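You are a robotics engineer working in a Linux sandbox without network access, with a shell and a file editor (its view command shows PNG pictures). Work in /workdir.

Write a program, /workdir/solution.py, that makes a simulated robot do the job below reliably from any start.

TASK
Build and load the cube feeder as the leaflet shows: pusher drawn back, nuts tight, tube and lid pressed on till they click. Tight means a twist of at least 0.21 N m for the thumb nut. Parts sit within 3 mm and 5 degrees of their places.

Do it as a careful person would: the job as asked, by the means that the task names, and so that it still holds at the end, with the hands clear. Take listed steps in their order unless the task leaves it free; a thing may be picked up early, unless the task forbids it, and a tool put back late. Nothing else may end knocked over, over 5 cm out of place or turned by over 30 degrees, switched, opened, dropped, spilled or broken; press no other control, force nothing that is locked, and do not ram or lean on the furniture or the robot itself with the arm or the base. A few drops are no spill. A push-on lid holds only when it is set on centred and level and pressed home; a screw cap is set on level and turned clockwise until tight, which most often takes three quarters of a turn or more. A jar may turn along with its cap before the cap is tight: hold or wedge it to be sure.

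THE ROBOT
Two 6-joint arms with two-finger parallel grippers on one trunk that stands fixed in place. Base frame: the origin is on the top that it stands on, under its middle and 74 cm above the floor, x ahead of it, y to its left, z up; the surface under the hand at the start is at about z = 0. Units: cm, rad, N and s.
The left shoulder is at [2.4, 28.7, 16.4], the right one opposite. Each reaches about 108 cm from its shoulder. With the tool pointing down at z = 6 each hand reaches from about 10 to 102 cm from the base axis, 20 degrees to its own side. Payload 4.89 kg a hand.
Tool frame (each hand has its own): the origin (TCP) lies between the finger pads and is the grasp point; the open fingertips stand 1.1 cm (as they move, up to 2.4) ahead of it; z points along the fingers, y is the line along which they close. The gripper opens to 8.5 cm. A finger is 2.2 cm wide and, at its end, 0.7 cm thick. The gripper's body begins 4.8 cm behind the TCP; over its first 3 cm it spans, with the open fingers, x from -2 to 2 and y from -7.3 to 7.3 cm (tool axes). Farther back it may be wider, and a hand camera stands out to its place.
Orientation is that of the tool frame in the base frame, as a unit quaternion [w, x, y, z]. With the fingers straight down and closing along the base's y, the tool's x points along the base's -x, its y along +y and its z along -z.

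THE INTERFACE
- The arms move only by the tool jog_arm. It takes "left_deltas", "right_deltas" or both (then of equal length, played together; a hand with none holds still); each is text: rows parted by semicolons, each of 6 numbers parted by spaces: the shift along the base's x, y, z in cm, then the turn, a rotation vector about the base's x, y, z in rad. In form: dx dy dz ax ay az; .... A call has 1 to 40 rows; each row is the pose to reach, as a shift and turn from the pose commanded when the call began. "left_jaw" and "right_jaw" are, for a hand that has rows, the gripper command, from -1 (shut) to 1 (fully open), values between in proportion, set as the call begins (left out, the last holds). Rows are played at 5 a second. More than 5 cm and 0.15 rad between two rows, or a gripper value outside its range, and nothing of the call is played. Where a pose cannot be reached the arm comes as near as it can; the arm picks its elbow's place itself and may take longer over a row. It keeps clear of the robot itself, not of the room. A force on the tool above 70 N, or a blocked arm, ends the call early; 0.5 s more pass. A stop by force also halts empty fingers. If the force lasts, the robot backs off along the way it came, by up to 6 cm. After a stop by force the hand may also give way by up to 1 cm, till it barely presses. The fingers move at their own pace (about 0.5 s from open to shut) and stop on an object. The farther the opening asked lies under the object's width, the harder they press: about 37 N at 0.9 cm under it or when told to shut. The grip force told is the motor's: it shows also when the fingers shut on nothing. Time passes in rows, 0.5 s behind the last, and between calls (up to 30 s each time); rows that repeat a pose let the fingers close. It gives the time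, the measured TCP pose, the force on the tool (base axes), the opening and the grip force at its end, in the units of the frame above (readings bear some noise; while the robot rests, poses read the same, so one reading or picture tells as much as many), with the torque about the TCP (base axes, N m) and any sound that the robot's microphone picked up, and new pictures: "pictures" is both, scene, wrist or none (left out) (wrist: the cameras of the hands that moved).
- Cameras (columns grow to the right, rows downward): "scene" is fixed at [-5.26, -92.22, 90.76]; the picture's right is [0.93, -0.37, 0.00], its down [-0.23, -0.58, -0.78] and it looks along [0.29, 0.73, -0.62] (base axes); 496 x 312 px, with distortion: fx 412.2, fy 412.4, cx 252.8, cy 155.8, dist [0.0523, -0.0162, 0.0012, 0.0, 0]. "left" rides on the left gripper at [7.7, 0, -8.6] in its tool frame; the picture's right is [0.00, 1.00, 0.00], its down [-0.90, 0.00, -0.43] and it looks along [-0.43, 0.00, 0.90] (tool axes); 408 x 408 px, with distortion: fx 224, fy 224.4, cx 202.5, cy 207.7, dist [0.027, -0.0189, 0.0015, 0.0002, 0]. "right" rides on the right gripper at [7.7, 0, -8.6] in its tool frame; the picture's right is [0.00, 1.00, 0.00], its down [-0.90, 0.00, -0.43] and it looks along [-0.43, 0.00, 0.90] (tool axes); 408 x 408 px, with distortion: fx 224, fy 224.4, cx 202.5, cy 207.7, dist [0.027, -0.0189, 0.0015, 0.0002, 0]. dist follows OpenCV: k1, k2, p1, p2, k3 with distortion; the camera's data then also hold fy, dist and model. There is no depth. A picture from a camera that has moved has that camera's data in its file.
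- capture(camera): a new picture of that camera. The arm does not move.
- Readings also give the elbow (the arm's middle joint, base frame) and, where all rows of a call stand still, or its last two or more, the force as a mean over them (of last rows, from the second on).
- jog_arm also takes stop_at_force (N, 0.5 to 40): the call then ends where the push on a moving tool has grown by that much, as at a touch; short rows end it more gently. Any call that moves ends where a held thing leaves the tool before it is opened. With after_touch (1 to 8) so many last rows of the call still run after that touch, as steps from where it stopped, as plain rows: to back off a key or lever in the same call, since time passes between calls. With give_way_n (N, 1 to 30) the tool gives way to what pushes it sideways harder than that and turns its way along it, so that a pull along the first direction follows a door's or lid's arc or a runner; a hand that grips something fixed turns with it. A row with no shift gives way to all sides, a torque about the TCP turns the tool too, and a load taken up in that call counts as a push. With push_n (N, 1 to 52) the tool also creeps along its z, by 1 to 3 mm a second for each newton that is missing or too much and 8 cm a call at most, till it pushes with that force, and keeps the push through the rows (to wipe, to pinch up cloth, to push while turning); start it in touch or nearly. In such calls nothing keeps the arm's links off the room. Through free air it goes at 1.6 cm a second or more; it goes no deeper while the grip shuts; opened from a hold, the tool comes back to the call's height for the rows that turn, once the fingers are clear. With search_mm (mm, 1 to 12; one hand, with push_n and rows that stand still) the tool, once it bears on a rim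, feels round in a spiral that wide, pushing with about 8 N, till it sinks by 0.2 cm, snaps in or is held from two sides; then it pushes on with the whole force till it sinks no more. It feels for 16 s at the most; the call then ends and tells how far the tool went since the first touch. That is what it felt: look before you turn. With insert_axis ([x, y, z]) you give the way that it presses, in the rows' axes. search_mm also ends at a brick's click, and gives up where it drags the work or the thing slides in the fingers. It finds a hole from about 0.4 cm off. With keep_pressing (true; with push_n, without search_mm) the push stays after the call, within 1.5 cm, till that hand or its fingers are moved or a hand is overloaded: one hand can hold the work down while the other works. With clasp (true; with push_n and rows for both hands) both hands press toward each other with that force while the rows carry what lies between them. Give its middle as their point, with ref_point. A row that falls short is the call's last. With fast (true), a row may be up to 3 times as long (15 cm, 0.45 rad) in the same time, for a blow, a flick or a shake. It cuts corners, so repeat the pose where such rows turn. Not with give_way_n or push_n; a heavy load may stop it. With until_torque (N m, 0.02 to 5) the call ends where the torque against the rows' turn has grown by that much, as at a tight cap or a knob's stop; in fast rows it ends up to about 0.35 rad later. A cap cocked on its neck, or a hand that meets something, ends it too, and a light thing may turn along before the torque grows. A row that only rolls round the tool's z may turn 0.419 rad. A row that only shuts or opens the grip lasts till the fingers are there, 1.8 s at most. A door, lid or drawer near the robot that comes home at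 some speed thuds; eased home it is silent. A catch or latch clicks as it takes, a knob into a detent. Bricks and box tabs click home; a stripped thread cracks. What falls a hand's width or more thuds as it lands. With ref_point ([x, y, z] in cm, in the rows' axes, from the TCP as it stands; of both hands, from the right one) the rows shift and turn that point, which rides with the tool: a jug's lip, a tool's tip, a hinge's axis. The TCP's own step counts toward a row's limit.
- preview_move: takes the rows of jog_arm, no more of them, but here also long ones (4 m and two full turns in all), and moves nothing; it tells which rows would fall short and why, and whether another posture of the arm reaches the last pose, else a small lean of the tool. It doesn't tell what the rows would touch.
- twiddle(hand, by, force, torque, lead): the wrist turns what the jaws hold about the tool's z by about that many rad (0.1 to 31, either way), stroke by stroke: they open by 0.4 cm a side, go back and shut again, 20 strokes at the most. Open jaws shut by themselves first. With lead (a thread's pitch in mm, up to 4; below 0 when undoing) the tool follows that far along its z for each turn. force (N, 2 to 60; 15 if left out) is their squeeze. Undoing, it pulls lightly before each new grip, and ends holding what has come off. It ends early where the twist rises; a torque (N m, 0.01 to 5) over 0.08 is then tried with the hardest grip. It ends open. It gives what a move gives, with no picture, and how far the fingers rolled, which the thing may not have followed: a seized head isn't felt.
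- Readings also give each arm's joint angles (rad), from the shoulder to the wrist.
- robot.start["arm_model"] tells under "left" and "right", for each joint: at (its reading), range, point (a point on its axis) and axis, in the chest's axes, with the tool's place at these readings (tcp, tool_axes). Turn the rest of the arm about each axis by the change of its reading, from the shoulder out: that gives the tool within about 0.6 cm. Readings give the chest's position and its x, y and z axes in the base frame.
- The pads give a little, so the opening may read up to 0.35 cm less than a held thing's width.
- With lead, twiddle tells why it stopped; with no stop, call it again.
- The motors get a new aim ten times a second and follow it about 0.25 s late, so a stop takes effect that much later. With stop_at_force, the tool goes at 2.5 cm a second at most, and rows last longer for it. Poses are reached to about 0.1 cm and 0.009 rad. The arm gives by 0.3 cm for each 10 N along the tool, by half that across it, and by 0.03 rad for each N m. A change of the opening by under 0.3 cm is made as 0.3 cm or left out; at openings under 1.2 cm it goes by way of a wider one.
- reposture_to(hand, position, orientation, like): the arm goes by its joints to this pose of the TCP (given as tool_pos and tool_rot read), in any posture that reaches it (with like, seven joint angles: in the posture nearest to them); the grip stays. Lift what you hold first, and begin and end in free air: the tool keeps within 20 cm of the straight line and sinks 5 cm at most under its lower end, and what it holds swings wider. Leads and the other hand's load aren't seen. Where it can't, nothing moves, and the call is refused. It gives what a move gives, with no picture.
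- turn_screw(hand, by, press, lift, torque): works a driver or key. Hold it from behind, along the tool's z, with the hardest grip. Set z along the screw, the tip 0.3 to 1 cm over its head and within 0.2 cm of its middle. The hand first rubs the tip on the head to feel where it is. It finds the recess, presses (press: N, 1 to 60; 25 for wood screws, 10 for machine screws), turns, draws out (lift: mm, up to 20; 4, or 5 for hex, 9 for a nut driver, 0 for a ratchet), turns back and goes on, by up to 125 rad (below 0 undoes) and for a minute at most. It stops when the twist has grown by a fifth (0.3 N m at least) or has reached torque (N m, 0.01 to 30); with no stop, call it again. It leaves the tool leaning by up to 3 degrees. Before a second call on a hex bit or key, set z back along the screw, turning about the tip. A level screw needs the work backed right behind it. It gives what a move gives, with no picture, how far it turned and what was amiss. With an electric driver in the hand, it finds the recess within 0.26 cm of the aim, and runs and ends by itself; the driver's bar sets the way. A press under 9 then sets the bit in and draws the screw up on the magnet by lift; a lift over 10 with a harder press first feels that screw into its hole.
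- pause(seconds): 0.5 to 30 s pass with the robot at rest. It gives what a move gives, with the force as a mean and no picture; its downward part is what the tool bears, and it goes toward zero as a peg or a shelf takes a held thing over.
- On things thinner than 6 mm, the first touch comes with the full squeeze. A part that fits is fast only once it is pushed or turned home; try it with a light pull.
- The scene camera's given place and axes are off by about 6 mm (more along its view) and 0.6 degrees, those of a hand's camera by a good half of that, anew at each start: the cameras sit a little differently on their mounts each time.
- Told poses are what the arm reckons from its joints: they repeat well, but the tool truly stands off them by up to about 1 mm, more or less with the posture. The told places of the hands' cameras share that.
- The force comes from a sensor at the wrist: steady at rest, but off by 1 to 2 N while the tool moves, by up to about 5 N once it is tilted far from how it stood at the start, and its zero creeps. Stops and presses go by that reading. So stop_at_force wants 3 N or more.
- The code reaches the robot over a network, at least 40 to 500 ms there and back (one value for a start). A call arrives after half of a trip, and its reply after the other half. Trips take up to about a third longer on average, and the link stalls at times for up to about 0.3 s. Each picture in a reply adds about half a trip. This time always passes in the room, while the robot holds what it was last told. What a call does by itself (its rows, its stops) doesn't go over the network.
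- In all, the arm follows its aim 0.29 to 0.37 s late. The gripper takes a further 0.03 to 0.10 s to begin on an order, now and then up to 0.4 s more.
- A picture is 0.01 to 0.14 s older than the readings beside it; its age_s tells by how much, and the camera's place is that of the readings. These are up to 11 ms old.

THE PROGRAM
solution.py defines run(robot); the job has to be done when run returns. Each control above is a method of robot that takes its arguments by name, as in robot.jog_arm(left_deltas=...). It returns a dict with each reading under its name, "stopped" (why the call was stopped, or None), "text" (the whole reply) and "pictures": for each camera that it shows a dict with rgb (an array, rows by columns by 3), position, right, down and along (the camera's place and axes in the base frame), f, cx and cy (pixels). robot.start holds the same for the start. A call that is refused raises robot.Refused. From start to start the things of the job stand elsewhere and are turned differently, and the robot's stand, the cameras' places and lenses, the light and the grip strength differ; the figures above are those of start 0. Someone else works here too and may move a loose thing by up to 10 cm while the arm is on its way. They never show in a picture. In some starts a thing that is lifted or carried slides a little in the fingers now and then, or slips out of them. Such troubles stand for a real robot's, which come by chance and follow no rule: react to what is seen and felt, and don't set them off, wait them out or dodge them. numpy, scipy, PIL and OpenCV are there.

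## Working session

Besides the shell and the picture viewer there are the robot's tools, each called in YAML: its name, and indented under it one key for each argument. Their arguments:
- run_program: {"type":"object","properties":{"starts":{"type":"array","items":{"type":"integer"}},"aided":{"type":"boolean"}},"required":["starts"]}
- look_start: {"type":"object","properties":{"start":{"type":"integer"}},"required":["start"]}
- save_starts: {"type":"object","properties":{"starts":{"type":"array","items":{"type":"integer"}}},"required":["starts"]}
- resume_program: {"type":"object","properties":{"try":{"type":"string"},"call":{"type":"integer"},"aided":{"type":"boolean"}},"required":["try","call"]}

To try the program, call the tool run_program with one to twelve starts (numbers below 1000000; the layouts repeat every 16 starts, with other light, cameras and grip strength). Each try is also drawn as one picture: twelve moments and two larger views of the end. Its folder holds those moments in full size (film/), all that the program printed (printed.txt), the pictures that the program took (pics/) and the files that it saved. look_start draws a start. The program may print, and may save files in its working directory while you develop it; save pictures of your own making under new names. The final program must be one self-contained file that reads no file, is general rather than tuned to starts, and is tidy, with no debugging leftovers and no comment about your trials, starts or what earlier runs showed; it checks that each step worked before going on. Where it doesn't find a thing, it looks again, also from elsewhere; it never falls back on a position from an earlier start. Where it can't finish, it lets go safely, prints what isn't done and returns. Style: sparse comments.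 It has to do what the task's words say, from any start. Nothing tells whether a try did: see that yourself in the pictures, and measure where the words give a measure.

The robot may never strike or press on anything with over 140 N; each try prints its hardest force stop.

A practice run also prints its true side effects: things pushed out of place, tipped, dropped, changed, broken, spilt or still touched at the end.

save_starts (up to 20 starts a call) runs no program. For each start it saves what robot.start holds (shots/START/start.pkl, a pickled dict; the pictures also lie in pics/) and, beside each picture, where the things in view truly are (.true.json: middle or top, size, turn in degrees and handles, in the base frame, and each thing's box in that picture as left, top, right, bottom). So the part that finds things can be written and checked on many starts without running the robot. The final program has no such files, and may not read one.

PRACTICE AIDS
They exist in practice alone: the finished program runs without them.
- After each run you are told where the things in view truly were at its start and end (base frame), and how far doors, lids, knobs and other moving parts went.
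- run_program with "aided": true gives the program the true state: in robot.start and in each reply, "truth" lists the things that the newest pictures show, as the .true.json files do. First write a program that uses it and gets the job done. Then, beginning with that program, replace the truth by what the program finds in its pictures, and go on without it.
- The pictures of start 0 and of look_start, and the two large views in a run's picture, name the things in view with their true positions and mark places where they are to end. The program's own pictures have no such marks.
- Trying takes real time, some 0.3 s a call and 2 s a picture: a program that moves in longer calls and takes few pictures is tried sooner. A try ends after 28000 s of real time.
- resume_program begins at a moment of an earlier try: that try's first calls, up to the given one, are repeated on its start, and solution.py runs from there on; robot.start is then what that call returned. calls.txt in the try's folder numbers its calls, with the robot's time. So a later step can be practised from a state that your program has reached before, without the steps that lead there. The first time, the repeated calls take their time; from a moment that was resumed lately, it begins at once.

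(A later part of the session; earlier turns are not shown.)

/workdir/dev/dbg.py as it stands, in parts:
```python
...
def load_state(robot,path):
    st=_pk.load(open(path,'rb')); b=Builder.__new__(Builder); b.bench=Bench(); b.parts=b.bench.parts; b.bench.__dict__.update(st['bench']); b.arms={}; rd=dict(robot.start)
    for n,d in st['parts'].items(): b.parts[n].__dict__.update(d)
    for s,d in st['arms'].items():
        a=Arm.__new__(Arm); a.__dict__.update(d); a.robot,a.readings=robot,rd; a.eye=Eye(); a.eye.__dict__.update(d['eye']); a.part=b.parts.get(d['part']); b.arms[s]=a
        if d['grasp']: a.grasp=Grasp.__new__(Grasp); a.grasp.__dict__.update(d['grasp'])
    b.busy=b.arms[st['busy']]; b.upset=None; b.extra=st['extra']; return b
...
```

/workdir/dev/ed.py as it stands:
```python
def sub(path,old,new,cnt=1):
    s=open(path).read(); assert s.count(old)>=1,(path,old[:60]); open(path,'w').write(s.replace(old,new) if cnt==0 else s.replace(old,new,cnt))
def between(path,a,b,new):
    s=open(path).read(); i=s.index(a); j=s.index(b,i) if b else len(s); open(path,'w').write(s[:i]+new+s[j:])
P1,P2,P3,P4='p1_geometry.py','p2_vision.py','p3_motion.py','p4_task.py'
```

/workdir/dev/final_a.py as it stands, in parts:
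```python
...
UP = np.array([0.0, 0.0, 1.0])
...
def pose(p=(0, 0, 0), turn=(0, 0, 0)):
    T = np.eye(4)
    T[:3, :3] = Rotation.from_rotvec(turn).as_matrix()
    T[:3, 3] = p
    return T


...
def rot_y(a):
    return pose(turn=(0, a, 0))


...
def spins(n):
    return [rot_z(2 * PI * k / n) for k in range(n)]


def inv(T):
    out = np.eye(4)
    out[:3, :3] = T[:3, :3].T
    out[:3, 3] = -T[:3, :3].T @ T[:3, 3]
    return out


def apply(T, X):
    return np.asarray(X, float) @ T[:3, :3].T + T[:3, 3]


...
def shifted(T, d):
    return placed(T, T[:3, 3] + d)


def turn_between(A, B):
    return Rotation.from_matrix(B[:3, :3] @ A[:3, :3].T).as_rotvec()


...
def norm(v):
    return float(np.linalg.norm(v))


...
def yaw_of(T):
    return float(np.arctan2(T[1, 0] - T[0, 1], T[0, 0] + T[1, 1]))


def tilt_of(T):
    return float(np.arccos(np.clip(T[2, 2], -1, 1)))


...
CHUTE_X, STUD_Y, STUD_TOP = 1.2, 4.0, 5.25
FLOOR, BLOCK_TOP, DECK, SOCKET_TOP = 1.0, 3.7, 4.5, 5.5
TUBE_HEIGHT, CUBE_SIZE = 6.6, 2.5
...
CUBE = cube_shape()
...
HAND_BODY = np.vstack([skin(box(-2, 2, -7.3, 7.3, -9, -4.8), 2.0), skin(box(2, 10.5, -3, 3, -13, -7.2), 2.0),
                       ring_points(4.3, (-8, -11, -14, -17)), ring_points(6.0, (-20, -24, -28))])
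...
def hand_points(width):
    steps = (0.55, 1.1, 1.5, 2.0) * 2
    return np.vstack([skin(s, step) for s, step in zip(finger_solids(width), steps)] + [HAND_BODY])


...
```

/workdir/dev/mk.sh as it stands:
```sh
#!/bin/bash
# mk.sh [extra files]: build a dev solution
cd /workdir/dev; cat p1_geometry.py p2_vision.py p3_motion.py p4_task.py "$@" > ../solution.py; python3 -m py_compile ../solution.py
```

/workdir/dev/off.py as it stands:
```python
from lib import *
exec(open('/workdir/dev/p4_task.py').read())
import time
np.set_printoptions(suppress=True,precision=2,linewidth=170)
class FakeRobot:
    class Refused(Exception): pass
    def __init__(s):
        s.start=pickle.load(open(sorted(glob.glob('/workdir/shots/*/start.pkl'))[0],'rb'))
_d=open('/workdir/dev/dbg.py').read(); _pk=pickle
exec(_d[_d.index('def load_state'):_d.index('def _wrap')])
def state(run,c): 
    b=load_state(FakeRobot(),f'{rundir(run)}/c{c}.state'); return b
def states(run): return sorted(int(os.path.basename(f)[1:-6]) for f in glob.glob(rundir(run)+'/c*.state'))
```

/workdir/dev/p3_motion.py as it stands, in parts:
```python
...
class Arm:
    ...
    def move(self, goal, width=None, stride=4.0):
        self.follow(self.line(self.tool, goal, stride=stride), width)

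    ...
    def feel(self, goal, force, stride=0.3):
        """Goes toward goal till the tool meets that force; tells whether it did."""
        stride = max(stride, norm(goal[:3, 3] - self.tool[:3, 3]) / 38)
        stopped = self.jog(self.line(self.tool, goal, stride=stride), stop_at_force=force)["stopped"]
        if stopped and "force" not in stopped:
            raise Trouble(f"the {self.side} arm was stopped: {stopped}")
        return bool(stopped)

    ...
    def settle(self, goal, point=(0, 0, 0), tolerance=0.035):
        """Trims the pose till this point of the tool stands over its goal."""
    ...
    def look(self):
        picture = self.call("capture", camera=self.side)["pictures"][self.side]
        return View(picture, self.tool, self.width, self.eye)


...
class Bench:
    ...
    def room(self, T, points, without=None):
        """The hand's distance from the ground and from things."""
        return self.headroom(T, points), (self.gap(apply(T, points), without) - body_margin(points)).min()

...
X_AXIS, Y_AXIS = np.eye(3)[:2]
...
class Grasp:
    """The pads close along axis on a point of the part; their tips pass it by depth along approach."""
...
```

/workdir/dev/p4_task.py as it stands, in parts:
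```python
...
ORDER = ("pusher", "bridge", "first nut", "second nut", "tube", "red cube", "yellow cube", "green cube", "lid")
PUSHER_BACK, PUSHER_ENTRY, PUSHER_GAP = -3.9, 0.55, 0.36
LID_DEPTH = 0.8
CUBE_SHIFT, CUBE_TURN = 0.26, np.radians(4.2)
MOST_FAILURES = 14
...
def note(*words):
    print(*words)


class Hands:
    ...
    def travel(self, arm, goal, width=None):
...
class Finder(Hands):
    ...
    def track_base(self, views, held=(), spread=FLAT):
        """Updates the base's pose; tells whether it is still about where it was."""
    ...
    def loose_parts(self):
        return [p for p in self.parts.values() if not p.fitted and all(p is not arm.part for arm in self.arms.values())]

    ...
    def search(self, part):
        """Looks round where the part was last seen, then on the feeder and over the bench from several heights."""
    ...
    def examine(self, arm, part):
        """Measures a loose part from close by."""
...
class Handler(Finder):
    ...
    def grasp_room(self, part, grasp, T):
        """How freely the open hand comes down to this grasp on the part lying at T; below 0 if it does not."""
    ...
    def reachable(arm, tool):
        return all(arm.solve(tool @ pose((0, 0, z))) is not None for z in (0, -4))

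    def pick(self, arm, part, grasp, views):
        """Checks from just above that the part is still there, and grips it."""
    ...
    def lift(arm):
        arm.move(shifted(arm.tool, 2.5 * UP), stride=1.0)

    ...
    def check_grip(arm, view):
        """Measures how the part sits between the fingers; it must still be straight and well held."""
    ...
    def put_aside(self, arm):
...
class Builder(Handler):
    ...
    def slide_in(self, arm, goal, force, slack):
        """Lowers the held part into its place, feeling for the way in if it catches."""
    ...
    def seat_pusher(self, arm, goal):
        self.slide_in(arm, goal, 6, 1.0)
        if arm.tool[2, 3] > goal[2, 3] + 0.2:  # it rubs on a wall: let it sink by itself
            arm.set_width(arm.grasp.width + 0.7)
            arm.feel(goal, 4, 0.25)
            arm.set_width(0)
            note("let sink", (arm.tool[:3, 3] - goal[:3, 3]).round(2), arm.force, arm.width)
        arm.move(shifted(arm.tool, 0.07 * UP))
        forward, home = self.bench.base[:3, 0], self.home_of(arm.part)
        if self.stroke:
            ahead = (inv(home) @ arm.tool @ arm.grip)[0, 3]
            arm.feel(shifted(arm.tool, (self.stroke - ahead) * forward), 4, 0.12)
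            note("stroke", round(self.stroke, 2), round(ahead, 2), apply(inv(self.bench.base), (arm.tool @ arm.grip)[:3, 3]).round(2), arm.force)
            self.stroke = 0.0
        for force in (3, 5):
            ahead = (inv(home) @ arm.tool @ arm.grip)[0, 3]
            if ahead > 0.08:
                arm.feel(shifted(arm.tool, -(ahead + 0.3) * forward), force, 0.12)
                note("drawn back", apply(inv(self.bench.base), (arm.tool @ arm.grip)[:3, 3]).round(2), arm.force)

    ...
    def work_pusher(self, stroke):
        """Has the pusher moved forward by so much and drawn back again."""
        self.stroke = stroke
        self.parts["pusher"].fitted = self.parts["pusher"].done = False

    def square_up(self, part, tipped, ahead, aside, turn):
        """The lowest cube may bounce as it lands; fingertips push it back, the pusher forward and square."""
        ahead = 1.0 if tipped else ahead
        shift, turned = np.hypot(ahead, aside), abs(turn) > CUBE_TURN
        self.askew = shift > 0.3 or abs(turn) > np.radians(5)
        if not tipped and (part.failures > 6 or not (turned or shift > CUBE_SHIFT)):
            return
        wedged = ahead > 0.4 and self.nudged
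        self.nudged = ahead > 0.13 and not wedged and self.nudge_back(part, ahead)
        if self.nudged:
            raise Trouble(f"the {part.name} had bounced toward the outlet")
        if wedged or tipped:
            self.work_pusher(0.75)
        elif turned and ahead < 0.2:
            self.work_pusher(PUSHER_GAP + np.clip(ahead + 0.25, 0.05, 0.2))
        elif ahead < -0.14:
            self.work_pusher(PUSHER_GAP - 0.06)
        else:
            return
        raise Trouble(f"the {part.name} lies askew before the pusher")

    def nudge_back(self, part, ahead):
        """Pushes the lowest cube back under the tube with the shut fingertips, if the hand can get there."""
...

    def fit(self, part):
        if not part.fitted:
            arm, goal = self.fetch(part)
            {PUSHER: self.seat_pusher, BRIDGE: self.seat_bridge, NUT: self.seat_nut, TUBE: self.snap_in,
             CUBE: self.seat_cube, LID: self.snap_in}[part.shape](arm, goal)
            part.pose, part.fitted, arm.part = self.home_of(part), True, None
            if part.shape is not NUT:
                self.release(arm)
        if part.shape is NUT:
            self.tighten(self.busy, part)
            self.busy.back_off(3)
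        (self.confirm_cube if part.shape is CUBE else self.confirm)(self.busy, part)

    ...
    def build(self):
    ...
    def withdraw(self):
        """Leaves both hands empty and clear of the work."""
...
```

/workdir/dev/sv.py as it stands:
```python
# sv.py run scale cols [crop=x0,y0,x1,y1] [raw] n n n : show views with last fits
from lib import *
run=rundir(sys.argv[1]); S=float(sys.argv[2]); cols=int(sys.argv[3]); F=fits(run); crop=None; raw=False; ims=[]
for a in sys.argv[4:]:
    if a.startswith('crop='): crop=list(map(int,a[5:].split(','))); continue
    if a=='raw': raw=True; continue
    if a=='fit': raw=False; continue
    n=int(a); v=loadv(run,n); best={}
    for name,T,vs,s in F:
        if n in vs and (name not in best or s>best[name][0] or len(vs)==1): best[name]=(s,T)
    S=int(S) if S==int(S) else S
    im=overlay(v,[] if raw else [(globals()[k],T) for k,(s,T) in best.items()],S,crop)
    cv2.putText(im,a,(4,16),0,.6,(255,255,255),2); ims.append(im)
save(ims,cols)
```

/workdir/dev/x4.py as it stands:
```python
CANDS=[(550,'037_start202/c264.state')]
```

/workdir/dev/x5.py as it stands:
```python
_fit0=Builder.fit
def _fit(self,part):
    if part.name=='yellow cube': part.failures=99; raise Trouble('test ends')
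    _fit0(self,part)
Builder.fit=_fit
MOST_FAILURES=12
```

```bash
cd /workdir/dev && python3 - <<'EOF'
from ed import *
sub(P4,'''        self.nudged = ahead > 0.13 and not wedged and self.nudge_back(part, ahead)
''','''        self.nudged = ahead > 0.13 and not wedged and (
            self.nudge_back(part, ahead) or self.askew and not tipped and self.shove_back())
''')
sub(P4,'''    def fit(self, part):
''','''    def shove_back(self):
        """Pushes the lowest cube back with the face of a loose one, held by its outer edge."""
        cubes = [part for part in self.loose_parts() if part.shape is CUBE and part.pose is not None]
        outlet = pose((OUTLET_X, 0, FLOOR))
        for part, arm, S, sense in itertools.product(cubes, self.arms.values(), spins(4), (1, -1)):
            grasp, T = Grasp((1.22, 0, 1.9), sense * Y_AXIS, CUBE_SIZE, -apply(rot_y(0.2), UP), 0.4), part.pose @ S
            ends = (T @ grasp.tool, self.bench.base @ outlet @ grasp.tool)
            if tilt_of(T) < 0.07 and self.grasp_room(part, grasp, T) > 0 and all(self.reachable(arm, E) for E in ends):
                break
        else:
            return False
        views = self.examine(arm, part)
        part.pose = min((part.pose @ S for S in spins(4)), key=lambda P: norm(turn_between(P, T)))
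        self.pick(arm, part, grasp, views)
        self.lift(arm)
        self.travel(arm, shifted(self.bench.base @ outlet, 2 * UP) @ inv(arm.grip))
        view = arm.look()
        self.check_grip(arm, view)
        self.track_base([view], [(CUBE, view.tool @ arm.grip)])
        start = self.bench.base @ outlet @ inv(arm.grip)
        arm.settle(shifted(start, UP), arm.grip[:3, 3])
        self.slide_in(arm, start, 4, 0.3)
        start = shifted(arm.tool, 0.08 * UP)
        arm.move(start)
        arm.feel(shifted(start, (CHUTE_X + CUBE_SIZE - OUTLET_X) * self.bench.base[:3, 0]), 3, 0.12)
        note("shoved", apply(inv(self.bench.base), (arm.tool @ arm.grip)[:3, 3]).round(2), arm.force)
        arm.move(start, stride=0.5)
        self.lift(arm)
        self.put_aside(arm)
        return True

    def fit(self, part):
''')
sub(P4,"LID_DEPTH = 0.8\n","LID_DEPTH, OUTLET_X = 0.8, 5.35\n")
EOF
for r in 030_start7 037_start203; do grep -n "confirm red" ../runs/$r/log.txt | head -3; python3 -c "
from off import *
print(states('$r')[12:24])"; done
```

```text
136:[c365 v95 719s] confirm red cube 0.98 0.1
[169, 174, 177, 181, 195, 197, 213, 216, 228, 242, 246, 259]
99:[c244 v61 499s] confirm red cube 0.98 0.1
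113:[c271 v69 550s] confirm red cube 0.93 -0.0
[127, 131, 144, 159, 163, 175, 187, 191, 204, 207, 212, 216]
```

```bash
cd /workdir/dev && python3 -c "
from off import *
print([s for s in states('030_start7') if 350<s<380],[s for s in states('037_start203') if 235<s<280])"; grep "^365 \|^36[0-1] " ../runs/030_start7/calls.txt; grep "^271 " ../runs/037_start203/calls.txt
cat > x8.py <<'EOF'
MOST_FAILURES=12
def run(robot):
    t=robot.start['time']
    b=load_state(robot,'/workdir/runs/'+min(CANDS,key=lambda c:abs(c[0]-t))[1]); b.take_stock=lambda:None
    for a in b.arms.values(): a.clicks=0
    b.arms['left'].clicks=1
    for s in STROKES:
        for p in b.parts.values(): p.failures=0
        b.parts['red cube'].done=False; b.work_pusher(s); b.nudged=False; b.build()
    print([n for n in ORDER if not b.parts[n].done], b.upset, b.askew); b.withdraw()
EOF
echo "CANDS=[(719,'030_start7/c365.state'),(550,'037_start203/c271.state')]; STROKES=[1.2,0.75]" > x4.py; ./mk.sh dbg.py x4.py x5.py x8.py
```

```text
[355, 358, 361, 365, 379] [240, 244, 245, 257, 263, 267, 271]
360 714.9 s jog_arm
361 716.2 s jog_arm
365 719.6 s capture
271 550.3 s capture
```

resume_program:
  try: "037_start203"
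  call: 271

```text
start 203: the program ran to its end; ended at 646 s after 55 calls; force stops 0; side effects: none; picture: runs/041_start203/film.png
truly, at the start (base frame, cm): feeder base middle [24.2, -2.1, 3.7], turned -170.0 degrees; pusher middle [35.0, 10.0, 3.7], turned 139.0 degrees; bridge plate middle [33.3, 22.9, 2.1], turned 159.0 degrees; test cube middle [40.4, -36.2, 1.3], turned -26.0 degrees; test cube middle [37.7, -16.5, 2.5], turned -175.0 degrees; test cube middle [24.1, -29.8, 2.5], turned 170.0 degrees; thumb nut middle [41.6, 24.0, 1.0], turned 71.0 degrees; thumb nut middle [39.1, 1.8, 2.0], turned -179.0 degrees; cube tube middle [44.7, -4.9, 4.5], turned 82.0 degrees; tube lid middle [38.2, -27.8, 2.5], turned -95.0 degrees; feeder leaflet middle [58.2, -5.1, 13.3], turned -90.0 degrees; blue plug middle [49.2, 32.7, 0.7], turned -15.0 degrees; blue lead middle [47.5, 44.5, 0.2]; blue plug middle [45.8, 32.7, 0.7], turned -176.0 degrees; green plug middle [42.2, 32.7, 0.7], turned -5.0 degrees; green lead middle [40.5, 44.4, 0.2]
truly, at the end (base frame, cm): feeder base middle [24.2, -2.2, 3.7], turned -170.0 degrees; pusher middle [28.0, -1.5, 4.7], turned -170.0 degrees; bridge plate middle [22.9, -2.4, 5.7], turned -170.0 degrees; test cube middle [22.8, -2.5, 3.3], turned -80.0 degrees; test cube middle [37.7, -16.5, 2.5], turned -175.0 degrees; test cube middle [24.1, -29.8, 2.5], turned 170.0 degrees; thumb nut middle [22.3, 1.6, 6.3], turned 26.0 degrees; thumb nut middle [23.7, -6.3, 6.3], turned 139.0 degrees; cube tube middle [22.9, -2.4, 8.9], turned 100.0 degrees; tube lid middle [38.2, -27.8, 2.5], turned -95.0 degrees; green lead middle [40.5, 44.4, 0.2]; white lead middle [33.5, 44.4, 0.2]; blue lead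 middle [47.5, 44.5, 0.2]; green plug middle [38.8, 32.7, 0.7], turned -64.0 degrees; green plug middle [42.2, 32.7, 0.7], turned -5.0 degrees; white plug middle [35.2, 32.7, 0.7], turned -5.0 degrees
Setback: test ends.
Setback: test ends.
['yellow cube', 'green cube', 'lid'] test ends False
```

```bash
cd /workdir/runs; d=$(ls -d 0*_start203* | tail -1); echo $d; grep -v "\] base\|pusher" $d/log.txt | cut -c1-150 | head -60
```

```text
041_start203
[c12 v3 572s] lowered [-0.01  0.   -0.05] [0.3 0.8 1.1]
[c14 v3 575s] stroke 1.2 0.05 [-3.39  0.02  0.93] [ 0.3  1.1 -0.2]
[c15 v3 577s] drawn back [-3.47  0.02  0.93] [ 0.8  0.8 -0.1]
[c16 v3 579s] drawn back [-3.86  0.01  0.95] [-1.3  1.5  0.3]
[c26 v7 593s] confirm red cube 0.97 -0.0
[c26 v7 593s] misfit 2.48 [0.17 0.11] 0.6
[c26 v7 593s] TROUBLE Trouble('test ends')
[c39 v11 617s] lowered [ 0.    0.02 -0.06] [0.1 1.1 0.4]
[c41 v11 620s] stroke 0.75 0.14 [-3.16  0.05  0.96] [1.3 3.1 0. ]
[c42 v11 623s] drawn back [-3.77  0.08  0.95] [-0.4  1.3  0. ]
[c43 v11 624s] drawn back [-3.77  0.08  0.92] [-0.3  1.4 -0.3]
[c53 v15 638s] confirm red cube 0.97 -0.0
[c53 v15 638s] misfit 2.52 [0.25 0.1 ] 1.0
[c53 v15 638s] TROUBLE Trouble('test ends')
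```

```bash
cd /workdir/dev && python3 - <<'EOF'
from ed import *
sub(P4,"(self.stroke - ahead) * forward), 4, 0.12)","(self.stroke - ahead) * forward), 8, 0.12)")
sub(P4,"for force in (3, 5):","for force in (3, 5, 7):")
EOF
echo "CANDS=[(719,'030_start7/c365.state'),(550,'037_start203/c271.state')]; STROKES=[1.3,0.8]" > x4.py; ./mk.sh dbg.py x4.py x5.py x8.py
```

```text
(no output)
```

resume_program:
  try: "037_start203"
  call: 271

```text
start 203: the program ran to its end; ended at 1309 s after 397 calls; force stops 0; side effects: none; picture: runs/042_start203/film.png
truly, at the start (base frame, cm): feeder base middle [24.2, -2.1, 3.7], turned -170.0 degrees; pusher middle [35.0, 10.0, 3.7], turned 139.0 degrees; bridge plate middle [33.3, 22.9, 2.1], turned 159.0 degrees; test cube middle [40.4, -36.2, 1.3], turned -26.0 degrees; test cube middle [37.7, -16.5, 2.5], turned -175.0 degrees; test cube middle [24.1, -29.8, 2.5], turned 170.0 degrees; thumb nut middle [41.6, 24.0, 1.0], turned 71.0 degrees; thumb nut middle [39.1, 1.8, 2.0], turned -179.0 degrees; cube tube middle [44.7, -4.9, 4.5], turned 82.0 degrees; tube lid middle [38.2, -27.8, 2.5], turned -95.0 degrees; feeder leaflet middle [58.2, -5.1, 13.3], turned -90.0 degrees; blue plug middle [49.2, 32.7, 0.7], turned -15.0 degrees; blue lead middle [47.5, 44.5, 0.2]; blue plug middle [45.8, 32.7, 0.7], turned -176.0 degrees; green plug middle [42.2, 32.7, 0.7], turned -5.0 degrees; green lead middle [40.5, 44.4, 0.2]
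truly, at the end (base frame, cm): feeder base middle [24.2, -2.1, 3.7], turned -170.0 degrees; pusher middle [28.1, -1.5, 4.7], turned -170.0 degrees; bridge plate middle [23.0, -2.3, 5.7], turned -170.0 degrees; test cube middle [22.2, -2.6, 3.3], turned -80.0 degrees; test cube middle [24.2, -15.0, 2.5], turned -80.0 degrees; test cube middle [24.1, -29.8, 2.5], turned 170.0 degrees; thumb nut middle [22.3, 1.6, 6.3], turned 26.0 degrees; thumb nut middle [23.7, -6.3, 6.3], turned 139.0 degrees; cube tube middle [22.9, -2.3, 8.9], turned 100.0 degrees; tube lid middle [38.2, -27.8, 2.5], turned -95.0 degrees; green lead middle [40.5, 44.4, 0.2]; white lead middle [33.5, 44.4, 0.2]; blue lead middle [47.5, 44.5, 0.2]; green plug middle [38.8, 32.7, 0.7], turned -64.0 degrees; green plug middle [42.2, 32.7, 0.7], turned -5.0 degrees; white plug middle [35.2, 32.7, 0.7], turned -5.0 degrees
Setback: the yellow cube has slid in the fingers.
Setback: the yellow cube has slid in the fingers.
Setback: the yellow cube has slid in the fingers.
Setback: the yellow cube has slid in the fingers.
Setback: the yellow cube has slid in the fingers.
Setback: the yellow cube has slid in the fingers.
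Setback: the yellow cube has slid in the fingers.
Setback: test ends.
Setback: the yellow cube has slid in the fingers.
Setback: the yellow cube has slid in the fingers.
Setback: the yellow cube has slid in the fingers.
Setback: the yellow cube has slid in the fingers.
Setback: the yellow cube has slid in the fingers.
Setback: the yellow cube has slid in the fingers.
Setback: the yellow cube has slid in the fingers.
Setback: test ends.
['yellow cube', 'green cube', 'lid'] test ends True
```

```bash
cd /workdir/runs; d=$(ls -d 0*_start203* | tail -1); echo $d; grep -v "\] base\|pusher" $d/log.txt | cut -c1-150 | head -60
```

```text
042_start203
[c13 v3 573s] lowered [ 0.    0.   -0.03] [0.2 0.4 0.9]
[c15 v3 577s] stroke 1.3 0.07 [-2.55 -0.    0.96] [ 0.8  0.7 -0.2]
[c16 v3 580s] drawn back [-3.8   0.02  1.  ] [-0.8  0.6  0. ]
[c17 v3 582s] drawn back [-3.8   0.01  1.01] [-0.5  0.3 -0.2]
[c18 v3 583s] drawn back [-3.85  0.01  1.02] [0.3 0.4 0.1]
[c28 v7 598s] confirm red cube 0.96 -0.0
[c28 v7 598s] misfit 2.28 [0.98 0.1 ] 0.9
[c33 v9 610s] examined yellow cube right 0.87 [ 37.71 -16.46   2.64] [95.  1.]
[c35 v10 615s] above yellow cube 0.65 [-0.07  0.05  0.  ] lean 11 depth 0.4 w 2.5
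[c38 v10 621s] gripped yellow cube 2.47 34.2 [-0.4 -0.1  2. ]
[c41 v11 627s] in hand yellow cube (0.19, [0.0, 0.01, 0.09], 0) (0.43, [-0.16, -0.0, -0.16], -11)
[c41 v11 627s] TROUBLE Trouble('the yellow cube has slid in the fingers')
[c45 v12 634s] in hand yellow cube (0.57, [0.0, -0.02, -0.07], 0) (0.93, [0.21, -0.03, -0.12], 11)
[c47 v12 637s] set down yellow cube [0.07 0.02 0.36]
[c53 v14 648s] confirm red cube 0.93 -0.1
[c53 v14 648s] misfit 2.19 [1.   0.07] -0.2
[c57 v16 653s] examined yellow cube right 0.84 [ 24.16 -14.93   2.61] [-169.1    0.9]
[c59 v17 661s] above yellow cube 0.67 [-0.12 -0.03  0.  ] lean 11 depth 0.4 w 2.5
[c62 v17 667s] gripped yellow cube 2.47 33.6 [0.1 0.1 1.3]
[c65 v18 672s] in hand yellow cube (0.19, [0.0, -0.09, 0.17], 0) (0.32, [0.18, -0.04, -0.27], 6)
[c65 v18 672s] TROUBLE Trouble('the yellow cube has slid in the fingers')
[c69 v19 679s] in hand yellow cube (0.83, [0.0, -0.03, -0.13], 0) (0.91, [0.07, -0.02, -0.22], 1)
[c70 v19 682s] set down yellow cube [-0.    0.04  0.07]
[c76 v21 693s] confirm red cube 0.94 0.1
[c76 v21 693s] misfit 2.12 [0.96 0.08] -0.2
[c80 v23 698s] examined yellow cube right 0.85 [ 24.11 -14.88   2.61] [-79.5   0.6]
[c82 v24 706s] above yellow cube 0.73 [-0.1  -0.03  0.  ] lean 11 depth 0.4 w 2.5
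[c86 v24 712s] gripped yellow cube 2.47 34.0 [0.3 0.3 0.6]
[c89 v25 717s] in hand yellow cube (0.23, [0.0, -0.09, -0.02], 0) (0.45, [-0.75, 0.0, 0.61], -7)
[c89 v25 717s] TROUBLE Trouble('the yellow cube has slid in the fingers')
[c93 v26 724s] in hand yellow cube (0.41, [0.0, -0.0, 0.05], 0) (0.77, [0.65, -0.03, -0.51], 9)
[c95 v26 728s] set down yellow cube [ 0.05  0.03 -0.02]
[c101 v28 739s] confirm red cube 0.95 -0.0
[c101 v28 739s] misfit 2.06 [0.98 0.08] -0.3
[c105 v30 744s] examined yellow cube right 0.84 [ 24.2  -14.9    2.67] [-79.1   0.8]
[c107 v31 752s] above yellow cube 0.68 [-0.12 -0.01  0.  ] lean 11 depth 0.4 w 2.5
[c110 v31 758s] gripped yellow cube 2.52 33.4 [0.2 0.4 0.2]
[c113 v32 763s] in hand yellow cube (0.22, [0.0, -0.05, 0.03], 0) (0.44, [-0.76, -0.0, 0.54], -11)
[c113 v32 763s] TROUBLE Trouble('the yellow cube has slid in the fingers')
[c117 v33 770s] in hand yellow cube (0.47, [-0.0, -0.02, 0.05], 0) (0.86, [0.8, -0.02, -0.67], 12)
[c119 v33 774s] set down yellow cube [-0.02 -0.    0.21]
[c125 v35 785s] confirm red cube 0.91 0.1
[c125 v35 785s] misfit 2.03 [1.   0.08] 0.5
[c129 v37 790s] examined yellow cube right 0.86 [ 24.09 -14.92   2.67] [-79.9   0.7]
[c131 v38 798s] above yellow cube 0.72 [-0.12 -0.01  0.  ] lean 11 depth 0.4 w 2.5
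[c135 v38 804s] gripped yellow cube 2.47 33.7 [-0.1  0.2  0.7]
[c138 v39 810s] in hand yellow cube (0.21, [0.0, -0.06, 0.11], 0) (0.45, [-0.83, -0.0, 0.72], -10)
[c138 v39 810s] TROUBLE Trouble('the yellow cube has slid in the fingers')
[c142 v40 816s] in hand yellow cube (0.45, [-0.0, -0.01, 0.01], 0) (0.72, [0.69, 0.02, -0.54], 16)
[c144 v40 820s] set down yellow cube [ 0.02 -0.   -0.02]
[c150 v42 831s] confirm red cube 0.92 0.2
[c150 v42 831s] misfit 2.08 [1.   0.07] 0.1
[c154 v44 836s] examined yellow cube right 0.84 [ 24.22 -14.89   2.65] [100.6   1. ]
[c156 v45 844s] above yellow cube 0.69 [-0.1  -0.02  0.  ] lean 12 depth 0.4 w 2.5
[c160 v45 851s] gripped yellow cube 2.52 33.8 [0.4 0.2 0.5]
[c163 v46 856s] in hand yellow cube (0.3, [0.0, -0.09, -0.09], 0) (0.29, [1.13, 0.02, 0.69], 12)
[c163 v46 856s] TROUBLE Trouble('the yellow cube has slid in the fingers')
[c167 v47 863s] in hand yellow cube (0.86, [0.0, -0.0, -0.15], 0) (0.9, [0.07, -0.0, -0.24], 0)
[c168 v47 865s] set down yellow cube [-0.    0.05  0.06]
[c174 v49 877s] confirm red cube 0.93 0.3
```

```bash
cd /workdir/dev; python3 sv.py 042_start203 1.5 2 raw 11 18 fit 12 19; sed -n '/^def overlap/,/^def face_height/p' p2_vision.py
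```

```text
def overlap(shape, grip, width):
    """How far a held part can slide down before it leaves the pads."""
    X = apply(grip, shape.hull)
    touching = (np.abs(X[:, 0]) < 1.2) & (np.abs(X[:, 1]) > width / 2 - 0.4)
    return float(np.clip(reach_of(width) - X[touching, 2].min(initial=9), 0, 3.75))


def slid_poses(view, shape, grip):
    """Where a held part may be if it has slid or swung between the pads: the best match for each swing."""
    depth = overlap(shape, grip, view.width)
    pivot = np.array([0, 0, reach_of(view.width) - min(depth / 2, 1.5)])
    shifts = np.array(list(itertools.product(np.arange(-1, 1.1, 0.125), [0], np.arange(-0.25, depth + 0.1, 0.125))))
    shifts, found = shifts @ view.tool[:3, :3].T, []
    for swing in np.radians(np.arange(-42, 43, 6)):
        T = view.tool @ pose(pivot, (0, swing, 0)) @ pose(-pivot) @ grip
        X, _, normals = visible_edges(view, shape, T, (), True)
        uv = view.project((X[None, ::2] + shifts[:, None]).reshape(-1, 3))
        seen = view.lookup(view.free, uv).reshape(len(shifts), -1)
        strength = (seen * edge_strength(view, uv.reshape(len(shifts), -1, 2), normals[::2])).sum(1) / (seen.sum(1) + 8)
        found.append((strength.max(), shifted(T, shifts[strength.argmax()])))
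    return [T for _, T in sorted(found, key=lambda f: -f[0])[:8]]


def measure_grip(view, part, grip):
    """The held part's pose in the tool, and its score. The grip as taken is kept unless another is clearly better."""
    shape, axes = part.shape, view.tool[:3, :3]

    def fit(T, reaches, spread):
        T = align(shape, T, [view], reaches, spread, axes=axes, held=True)
        return (support(shape, T, [view], held=True) + coverage(part, T, [view], unseen=0.5)) / 2, inv(view.tool) @ T

    kept = fit(view.tool @ grip, (3, 2.5, 2, 1.5, 1.2), (0.004, 0.05, 0.5, 1e-4, 1e-4, 1e-3))
    slid = max((fit(T, (2, 1.5, 1.2), (0.1, 0.03, 0.1, 1e-4, 0.04, 1e-3)) for T in slid_poses(view, shape, grip)),
               key=lambda f: f[0])
    note("in hand", part.name, *[(round(s, 2), (apply(G, shape.middle) - apply(grip, shape.middle)).round(2).tolist(), round(np.degrees(turn_between(grip, G)[1]))) for s, G in (kept, slid)])
    apart = norm(apply(slid[1], shape.middle) - apply(kept[1], shape.middle))
    differs = apart > 0.25 or norm(turn_between(slid[1], kept[1])) > 0.06
    return slid if slid[0] > kept[0] + (0.07 if differs else 0.2) else kept


def face_height(views, T, colour, heights):
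```

View /workdir/m.png

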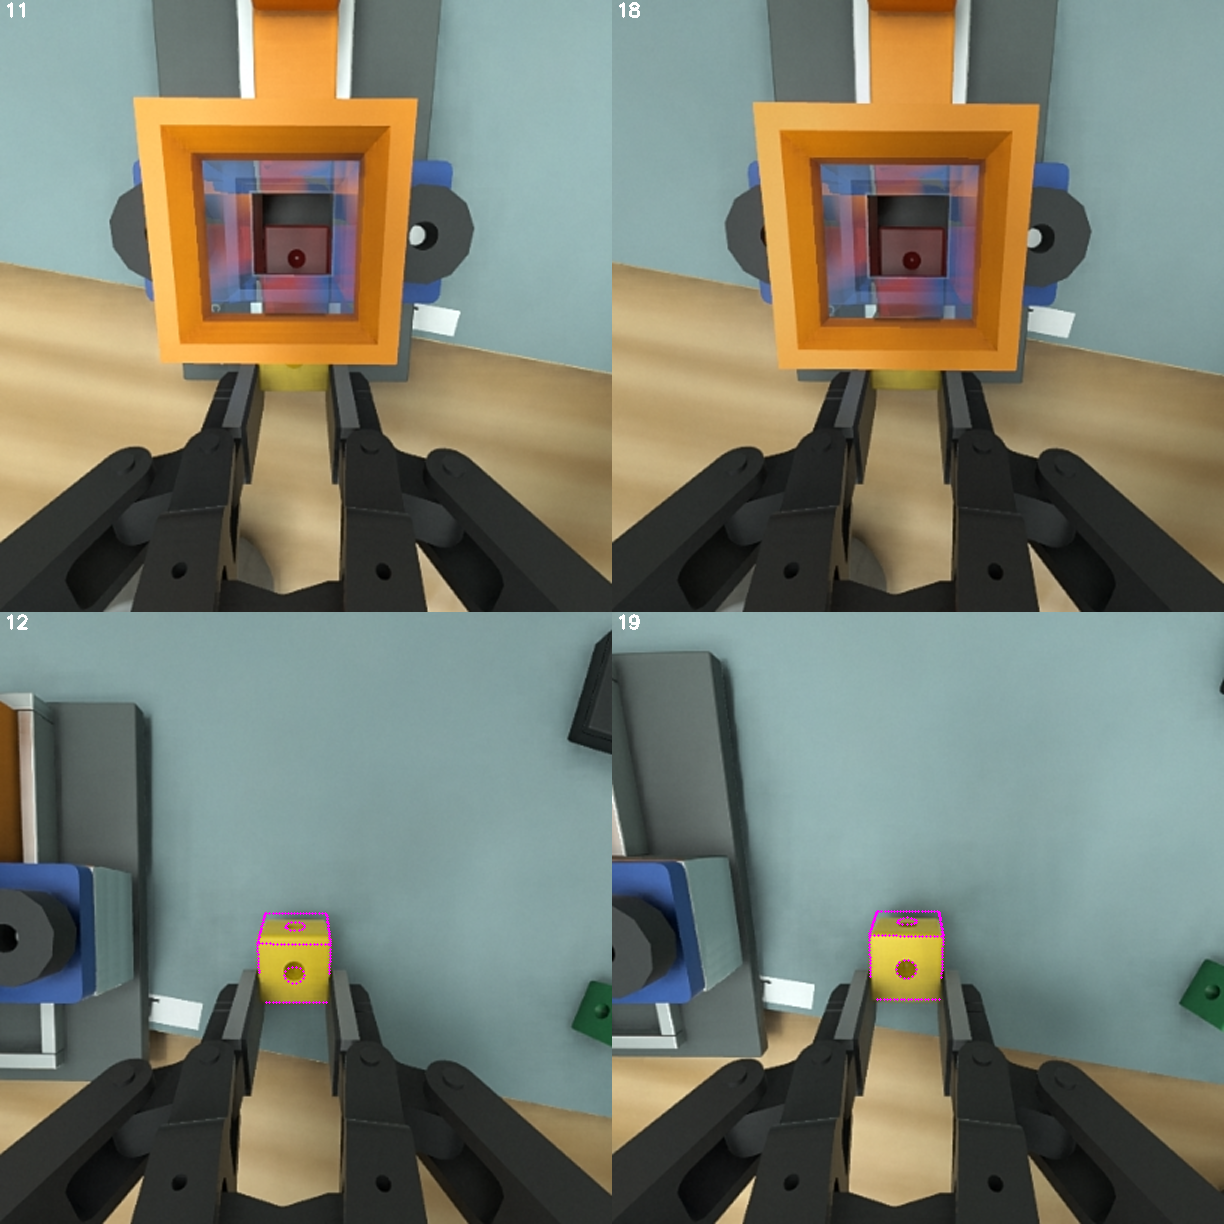

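```bash
cd /workdir/dev && python3 - <<'EOF'
from ed import *
between(P4,'''        outlet = pose((OUTLET_X, 0, FLOOR))''','''            if tilt_of(T) < 0.07 and self.grasp_room''','''        grasp = Grasp((1.22, 0, 1.9), -Y_AXIS, CUBE_SIZE, -apply(rot_y(0.2), UP), 0.4)
        outlet = pose((OUTLET_X, 0, FLOOR))
        for part, arm, S in itertools.product(cubes, self.arms.values(), spins(4)):
            T = part.pose @ S
            ends = (T @ grasp.tool, self.bench.base @ outlet @ grasp.tool)
''')
EOF
cat > t9.py <<'EOF'
from off import *
import re
seen={}
for run in sorted(glob.glob('/workdir/runs/0[23]*_start*')):
    L=int(run.split('start')[1])%16
    if not os.path.exists(run+'/log.txt') or L in seen: continue
    m=re.search(r'\[c(\d+) v(\d+) \d+s\] confirm red cube',open(run+'/log.txt').read())
    if not m: continue
    try: b=state(run,max(s for s in states(run) if s<int(m[1])))
    except Exception as e: continue
    for a in b.arms.values(): a.missed=[]
    seen[L]=1
    grasp = Grasp((1.22, 0, 1.9), -Y_AXIS, CUBE_SIZE, -apply(rot_y(0.2), UP), 0.4)
    E=b.bench.base@pose((OUTLET_X,0,FLOOR))@grasp.tool; E2=b.bench.base@pose((CHUTE_X+CUBE_SIZE,0,FLOOR))@grasp.tool
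    cubes=[p for p in b.loose_parts() if p.shape is CUBE and p.pose is not None]
    print(L,b.bench.base[:2,3].round(0),round(np.degrees(yaw_of(b.bench.base))),[b.reachable(a,E) for a in b.arms.values()],np.round(b.bench.room(E,hand_points(2.5)),2),np.round(b.bench.room(E2,hand_points(2.5)),2),
      [sum(tilt_of(p.pose)<0.07 and b.grasp_room(p,grasp,p.pose@S)>0 and b.reachable(a,p.pose@S@grasp.tool) for p in cubes for S in spins(4)) for a in b.arms.values()])
EOF
python3 t9.py; ./mk.sh dbg.py x4.py x5.py x8.py
```

```text
12 [40. -2.] 145 [True, True] [2.3  0.61] [2.3  0.01] [np.int64(2), np.int64(2)]
14 [38. -1.] 141 [True, True] [2.3  0.55] [ 2.29 -0.05] [np.int64(3), np.int64(4)]
6 [33.  1.] 5 [True, True] [2.28 0.55] [ 2.28 -0.02] [np.int64(3), np.int64(4)]
9 [37. -5.] -90 [True, True] [2.28 0.56] [2.28 0.04] [1, 2]
15 [37. -4.] -91 [True, True] [2.27 0.58] [ 2.28 -0.02] [np.int64(6), np.int64(7)]
2 [29. -6.] 27 [True, False] [2.28 0.6 ] [ 2.28 -0.  ] [np.int64(2), np.int64(2)]
3 [42.  2.] 178 [True, True] [2.29 0.59] [2.29 0.  ] [1, 2]
8 [33.  0.] -18 [False, True] [2.29 0.49] [ 2.29 -0.02] [np.int64(7), np.int64(6)]
13 [ 36. -16.] -90 [True, True] [2.27 0.61] [2.27 0.01] [np.int64(3), np.int64(4)]
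0 [38. -1.] -93 [True, True] [2.26 0.58] [2.26 0.06] [np.int64(4), np.int64(7)]
5 [ 37. -15.] -90 [True, True] [2.28 0.55] [ 2.28 -0.02] [np.int64(1), np.int64(3)]
1 [ 37. -10.] -90 [True, True] [2.29 0.53] [2.29 0.02] [3, 2]
7 [42. -5.] -5 [True, True] [ 2.29 -3.67] [ 2.29 -2.2 ] [np.int64(7), np.int64(7)]
10 [37. -5.] -90 [True, True] [2.28 0.57] [2.28 0.01] [2, 4]
11 [24. -2.] -170 [False, False] [2.16 0.6 ] [ 2.19 -0.01] [4, 4]
```

```bash
cd /workdir/dev && python3 - <<'EOF'
from ed import *
between(P4,'''        grasp = Grasp((1.22, 0, 1.9), -Y_AXIS''','''        arm.settle(shifted(start, UP)''','''        outlet = pose((OUTLET_X, 0, FLOOR))
        for sense, part, arm, S in itertools.product((-1, 1), cubes, self.arms.values(), spins(4)):
            grasp, T = Grasp((1.22, 0, 1.9), sense * Y_AXIS, CUBE_SIZE, -apply(rot_y(0.2), UP), 0.4), part.pose @ S
            if tilt_of(T) < 0.07 and self.grasp_room(part, grasp, T) > 0 and self.reachable(arm, T @ grasp.tool):
                end = self.bench.base @ outlet @ grasp.tool
                if min(self.bench.room(end, HAND_BODY)) > 0.3 and self.reachable(arm, end):
                    break
        else:
            return False
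        views = self.examine(arm, part)
        part.pose = min((part.pose @ S for S in spins(4)), key=lambda P: norm(turn_between(P, T)))
        self.pick(arm, part, grasp, views)
        self.lift(arm)
        self.check_grip(arm, arm.look())
        self.travel(arm, shifted(self.bench.base @ outlet, 3 * UP) @ inv(arm.grip))
        self.track_base([arm.look()], [(CUBE, arm.tool @ arm.grip)])
        start = self.bench.base @ outlet @ inv(arm.grip)
''')
EOF
./mk.sh dbg.py x4.py x5.py x8.py
```

```text
(no output)
```

resume_program:
  try: "037_start203"
  call: 271

```text
start 203: the program ran to its end; ended at 780 s after 117 calls; force stops 0; side effects: none; picture: runs/043_start203/film.png
truly, at the start (base frame, cm): feeder base middle [24.2, -2.1, 3.7], turned -170.0 degrees; pusher middle [35.0, 10.0, 3.7], turned 139.0 degrees; bridge plate middle [33.3, 22.9, 2.1], turned 159.0 degrees; test cube middle [40.4, -36.2, 1.3], turned -26.0 degrees; test cube middle [37.7, -16.5, 2.5], turned -175.0 degrees; test cube middle [24.1, -29.8, 2.5], turned 170.0 degrees; thumb nut middle [41.6, 24.0, 1.0], turned 71.0 degrees; thumb nut middle [39.1, 1.8, 2.0], turned -179.0 degrees; cube tube middle [44.7, -4.9, 4.5], turned 82.0 degrees; tube lid middle [38.2, -27.8, 2.5], turned -95.0 degrees; feeder leaflet middle [58.2, -5.1, 13.3], turned -90.0 degrees; blue plug middle [49.2, 32.7, 0.7], turned -15.0 degrees; blue lead middle [47.5, 44.5, 0.2]; blue plug middle [45.8, 32.7, 0.7], turned -176.0 degrees; green plug middle [42.2, 32.7, 0.7], turned -5.0 degrees; green lead middle [40.5, 44.4, 0.2]
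truly, at the end (base frame, cm): feeder base middle [24.2, -2.1, 3.7], turned -170.0 degrees; pusher middle [28.0, -1.5, 4.7], turned -170.0 degrees; bridge plate middle [22.9, -2.3, 5.7], turned -170.0 degrees; test cube middle [23.0, -2.4, 3.3], turned -80.0 degrees; test cube middle [24.1, -15.0, 2.5], turned -80.0 degrees; test cube middle [24.1, -29.8, 2.5], turned 170.0 degrees; thumb nut middle [22.3, 1.6, 6.3], turned 26.0 degrees; thumb nut middle [23.7, -6.3, 6.3], turned 139.0 degrees; cube tube middle [22.9, -2.3, 8.9], turned 100.0 degrees; tube lid middle [38.2, -27.8, 2.5], turned -95.0 degrees; green lead middle [40.5, 44.4, 0.2]; white lead middle [33.5, 44.4, 0.2]; blue lead middle [47.5, 44.5, 0.2]; green plug middle [38.8, 32.7, 0.7], turned -64.0 degrees; green plug middle [42.2, 32.7, 0.7], turned -5.0 degrees; white plug middle [35.2, 32.7, 0.7], turned -5.0 degrees
Setback: the red cube had bounced toward the outlet.
Setback: test ends.
Setback: the red cube had bounced toward the outlet.
Setback: test ends.
['yellow cube', 'green cube', 'lid'] test ends False
```

resume_program:
  try: "030_start7"
  call: 365

```text
start 7: the program ran to its end; ended at 916 s after 118 calls; force stops 0; side effects: none; picture: runs/044_start7/film.png
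truly, at the start (base frame, cm): feeder base middle [42.4, -5.4, 3.8], turned -5.0 degrees; pusher middle [42.4, 21.8, 3.7], turned 83.0 degrees; bridge plate middle [23.5, 1.5, 2.0], turned 175.0 degrees; test cube middle [22.1, -30.2, 1.3], turned -3.0 degrees; test cube middle [34.8, -22.6, 2.5], turned 73.0 degrees; test cube middle [28.3, -11.6, 2.5], turned -170.0 degrees; thumb nut middle [27.7, 25.5, 0.8], turned 50.0 degrees; thumb nut middle [36.2, 26.4, 0.8], turned -37.0 degrees; cube tube middle [47.2, -17.4, 4.5], turned -42.0 degrees; tube lid middle [43.7, -31.8, 2.5], turned -146.0 degrees; blue plug middle [50.8, 32.7, 0.7], turned -176.0 degrees; blue plug middle [54.2, 32.7, 0.7], turned -15.0 degrees; green plug middle [47.2, 32.7, 0.7], turned -5.0 degrees; green plug middle [43.7, 32.7, 0.7], turned -64.0 degrees; white plug middle [40.2, 32.7, 0.7], turned -5.0 degrees; white plug middle [36.7, 32.7, 0.7], turned -64.0 degrees
truly, at the end (base frame, cm): feeder base middle [42.4, -5.4, 3.8], turned -5.0 degrees; pusher middle [38.5, -5.1, 4.7], turned -4.0 degrees; bridge plate middle [43.5, -5.4, 5.8], turned 175.0 degrees; test cube middle [43.6, -5.4, 3.5], turned -5.0 degrees; test cube middle [45.1, -18.0, 2.5], turned -5.0 degrees; test cube middle [28.3, -11.6, 2.5], turned -170.0 degrees; thumb nut middle [43.9, -1.5, 6.4], turned 129.0 degrees; thumb nut middle [43.3, -9.5, 6.4], turned -19.0 degrees; cube tube middle [43.5, -5.4, 9.0], turned -5.0 degrees; tube lid middle [43.7, -31.8, 2.5], turned -146.0 degrees; white lead middle [38.5, 44.5, 0.2]; green lead middle [45.5, 44.5, 0.2]; red lead middle [31.5, 44.5, 0.2]; white plug middle [40.2, 32.7, 0.7], turned -5.0 degrees; white plug middle [36.7, 32.7, 0.7], turned -64.0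 degrees; green plug middle [43.7, 32.7, 0.7], turned -64.0 degrees
Setback: the red cube had bounced toward the outlet.
Setback: test ends.
Setback: the red cube had bounced toward the outlet.
Setback: test ends.
['yellow cube', 'green cube', 'lid'] test ends False
```

```bash
cd /workdir/runs; for s in 203 7; do d=$(ls -d 0*_start$s | tail -1); echo $d; grep -v "\] base\|pusher\|drawn\|examined\|above\|gripped" $d/log.txt | cut -c1-130 | head -32; done
```

```text
043_start203
[c12 v3 572s] lowered [ 0.    0.   -0.02] [0.1 0.3 0.8]
[c14 v3 576s] stroke 1.3 0.11 [-2.58  0.01  1.05] [ 1.1  1.4 -0.3]
[c27 v7 597s] confirm red cube 0.94 -0.1
[c27 v7 597s] misfit 2.05 [0.92 0.1 ] -0.1
[c39 v11 621s] in hand yellow cube (0.82, [0.0, 0.07, -0.19], 0) (0.85, [0.04, 0.07, -0.23], 1)
[c44 v12 631s] lowered [0.02 0.08 0.08] [-0.2  0.3  1.2]
[c46 v12 636s] shoved [ 3.65 -0.09  1.11] [-0.2 -0.7  0.5]
[c50 v13 642s] in hand yellow cube (0.89, [0.0, -0.13, -0.04], 0) (0.91, [0.07, -0.12, -0.14], 1)
[c51 v13 645s] set down yellow cube [0.02 0.02 0.25]
[c53 v13 648s] TROUBLE Trouble('the red cube had bounced toward the outlet')
[c58 v15 658s] confirm red cube 0.99 0.1
[c58 v15 658s] misfit 2.31 [-0.03  0.07] 1.9
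[c58 v15 658s] TROUBLE Trouble('test ends')
[c72 v19 690s] lowered [ 0.    0.   -0.03] [0.6 0.7 0.8]
[c74 v19 693s] stroke 0.8 0.06 [-3.09  0.03  1.  ] [ 0.8  1.1 -0.3]
[c85 v23 711s] confirm red cube 0.96 0.2
[c85 v23 711s] misfit 2.37 [0.43 0.06] 0.6
[c97 v27 738s] in hand yellow cube (0.85, [0.0, -0.07, -0.17], 0) (0.91, [0.11, -0.06, -0.32], 1)
[c101 v28 746s] lowered [-0.06 -0.01  0.07] [-0.1  0.6  1.5]
[c103 v28 750s] shoved [ 3.71 -0.03  1.09] [ 0.  -0.2 -0.2]
[c107 v29 757s] in hand yellow cube (0.83, [0.0, 0.02, 0.01], 0) (0.92, [0.14, 0.03, -0.17], 0)
[c108 v29 760s] set down yellow cube [0.03 0.03 0.21]
[c110 v29 763s] TROUBLE Trouble('the red cube had bounced toward the outlet')
[c115 v31 773s] confirm red cube 0.98 -0.0
[c115 v31 773s] misfit 2.31 [0.06 0.03] -1.8
[c115 v31 773s] TROUBLE Trouble('test ends')
044_start7
[c13 v3 748s] lowered [ 0.01 -0.01  0.02] [ 1.4 -0.7  0.4]
[c15 v3 752s] stroke 1.3 0.05 [-2.59  0.11  1.06] [ 1.1 -0.5  0.4]
[c26 v7 771s] confirm red cube 0.92 0.2
[c26 v7 771s] misfit 1.62 [0.92 0.05] 0.3
[c37 v11 787s] in hand yellow cube (0.84, [0.0, 0.02, 0.01], 0) (0.89, [0.08, 0.03, -0.11], 0)
[c44 v12 799s] lowered [-0.01 -0.04  0.01] [0.7 0.6 1.2]
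[c46 v12 803s] shoved [3.71 0.07 1.1 ] [ 0.7 -0.8 -0.3]
[c50 v13 810s] in hand yellow cube (0.85, [0.0, -0.05, -0.0], 0) (0.91, [0.11, -0.05, -0.18], 0)
[c51 v13 812s] set down yellow cube [ 0.03 -0.    0.05]
[c53 v13 815s] TROUBLE Trouble('the red cube had bounced toward the outlet')
[c58 v15 820s] confirm red cube 0.97 0.1
[c58 v15 820s] misfit 1.71 [0.06 0.05] -2.9
[c58 v15 820s] TROUBLE Trouble('test ends')
[c71 v19 843s] lowered [ 0.   -0.01 -0.02] [1.8 0.  1.3]
[c73 v19 846s] stroke 0.8 0.02 [-3.14  0.06  1.01] [0.6 1.4 0.5]
[c84 v23 864s] confirm red cube 0.96 -0.0
[c84 v23 864s] misfit 1.73 [0.39 0.07] 0.2
[c96 v27 878s] in hand yellow cube (0.86, [0.0, -0.03, -0.05], 0) (0.89, [0.11, -0.03, -0.23], -1)
[c102 v28 887s] lowered [-0.01  0.    0.02] [ 1.6 -0.7  1.3]
[c104 v28 892s] shoved [ 3.7  -0.05  1.09] [0.8 0.1 0.4]
[c108 v29 898s] in hand yellow cube (0.84, [0.0, 0.0, -0.0], 0) (0.9, [0.11, 0.01, -0.18], -1)
[c109 v29 901s] set down yellow cube [0.03 0.   0.08]
[c111 v29 904s] TROUBLE Trouble('the red cube had bounced toward the outlet')
[c116 v31 909s] confirm red cube 0.93 0.1
[c116 v31 909s] misfit 1.67 [0.   0.05] -0.5
[c116 v31 909s] TROUBLE Trouble('test ends')
```

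```bash
cd /workdir/dev && python3 final.py; cp ../solution.py final_b.py; wc ../solution.py
```

```text
2238 lines; long: []
once: [] [] []
  2238  13232 107621 ../solution.py
```

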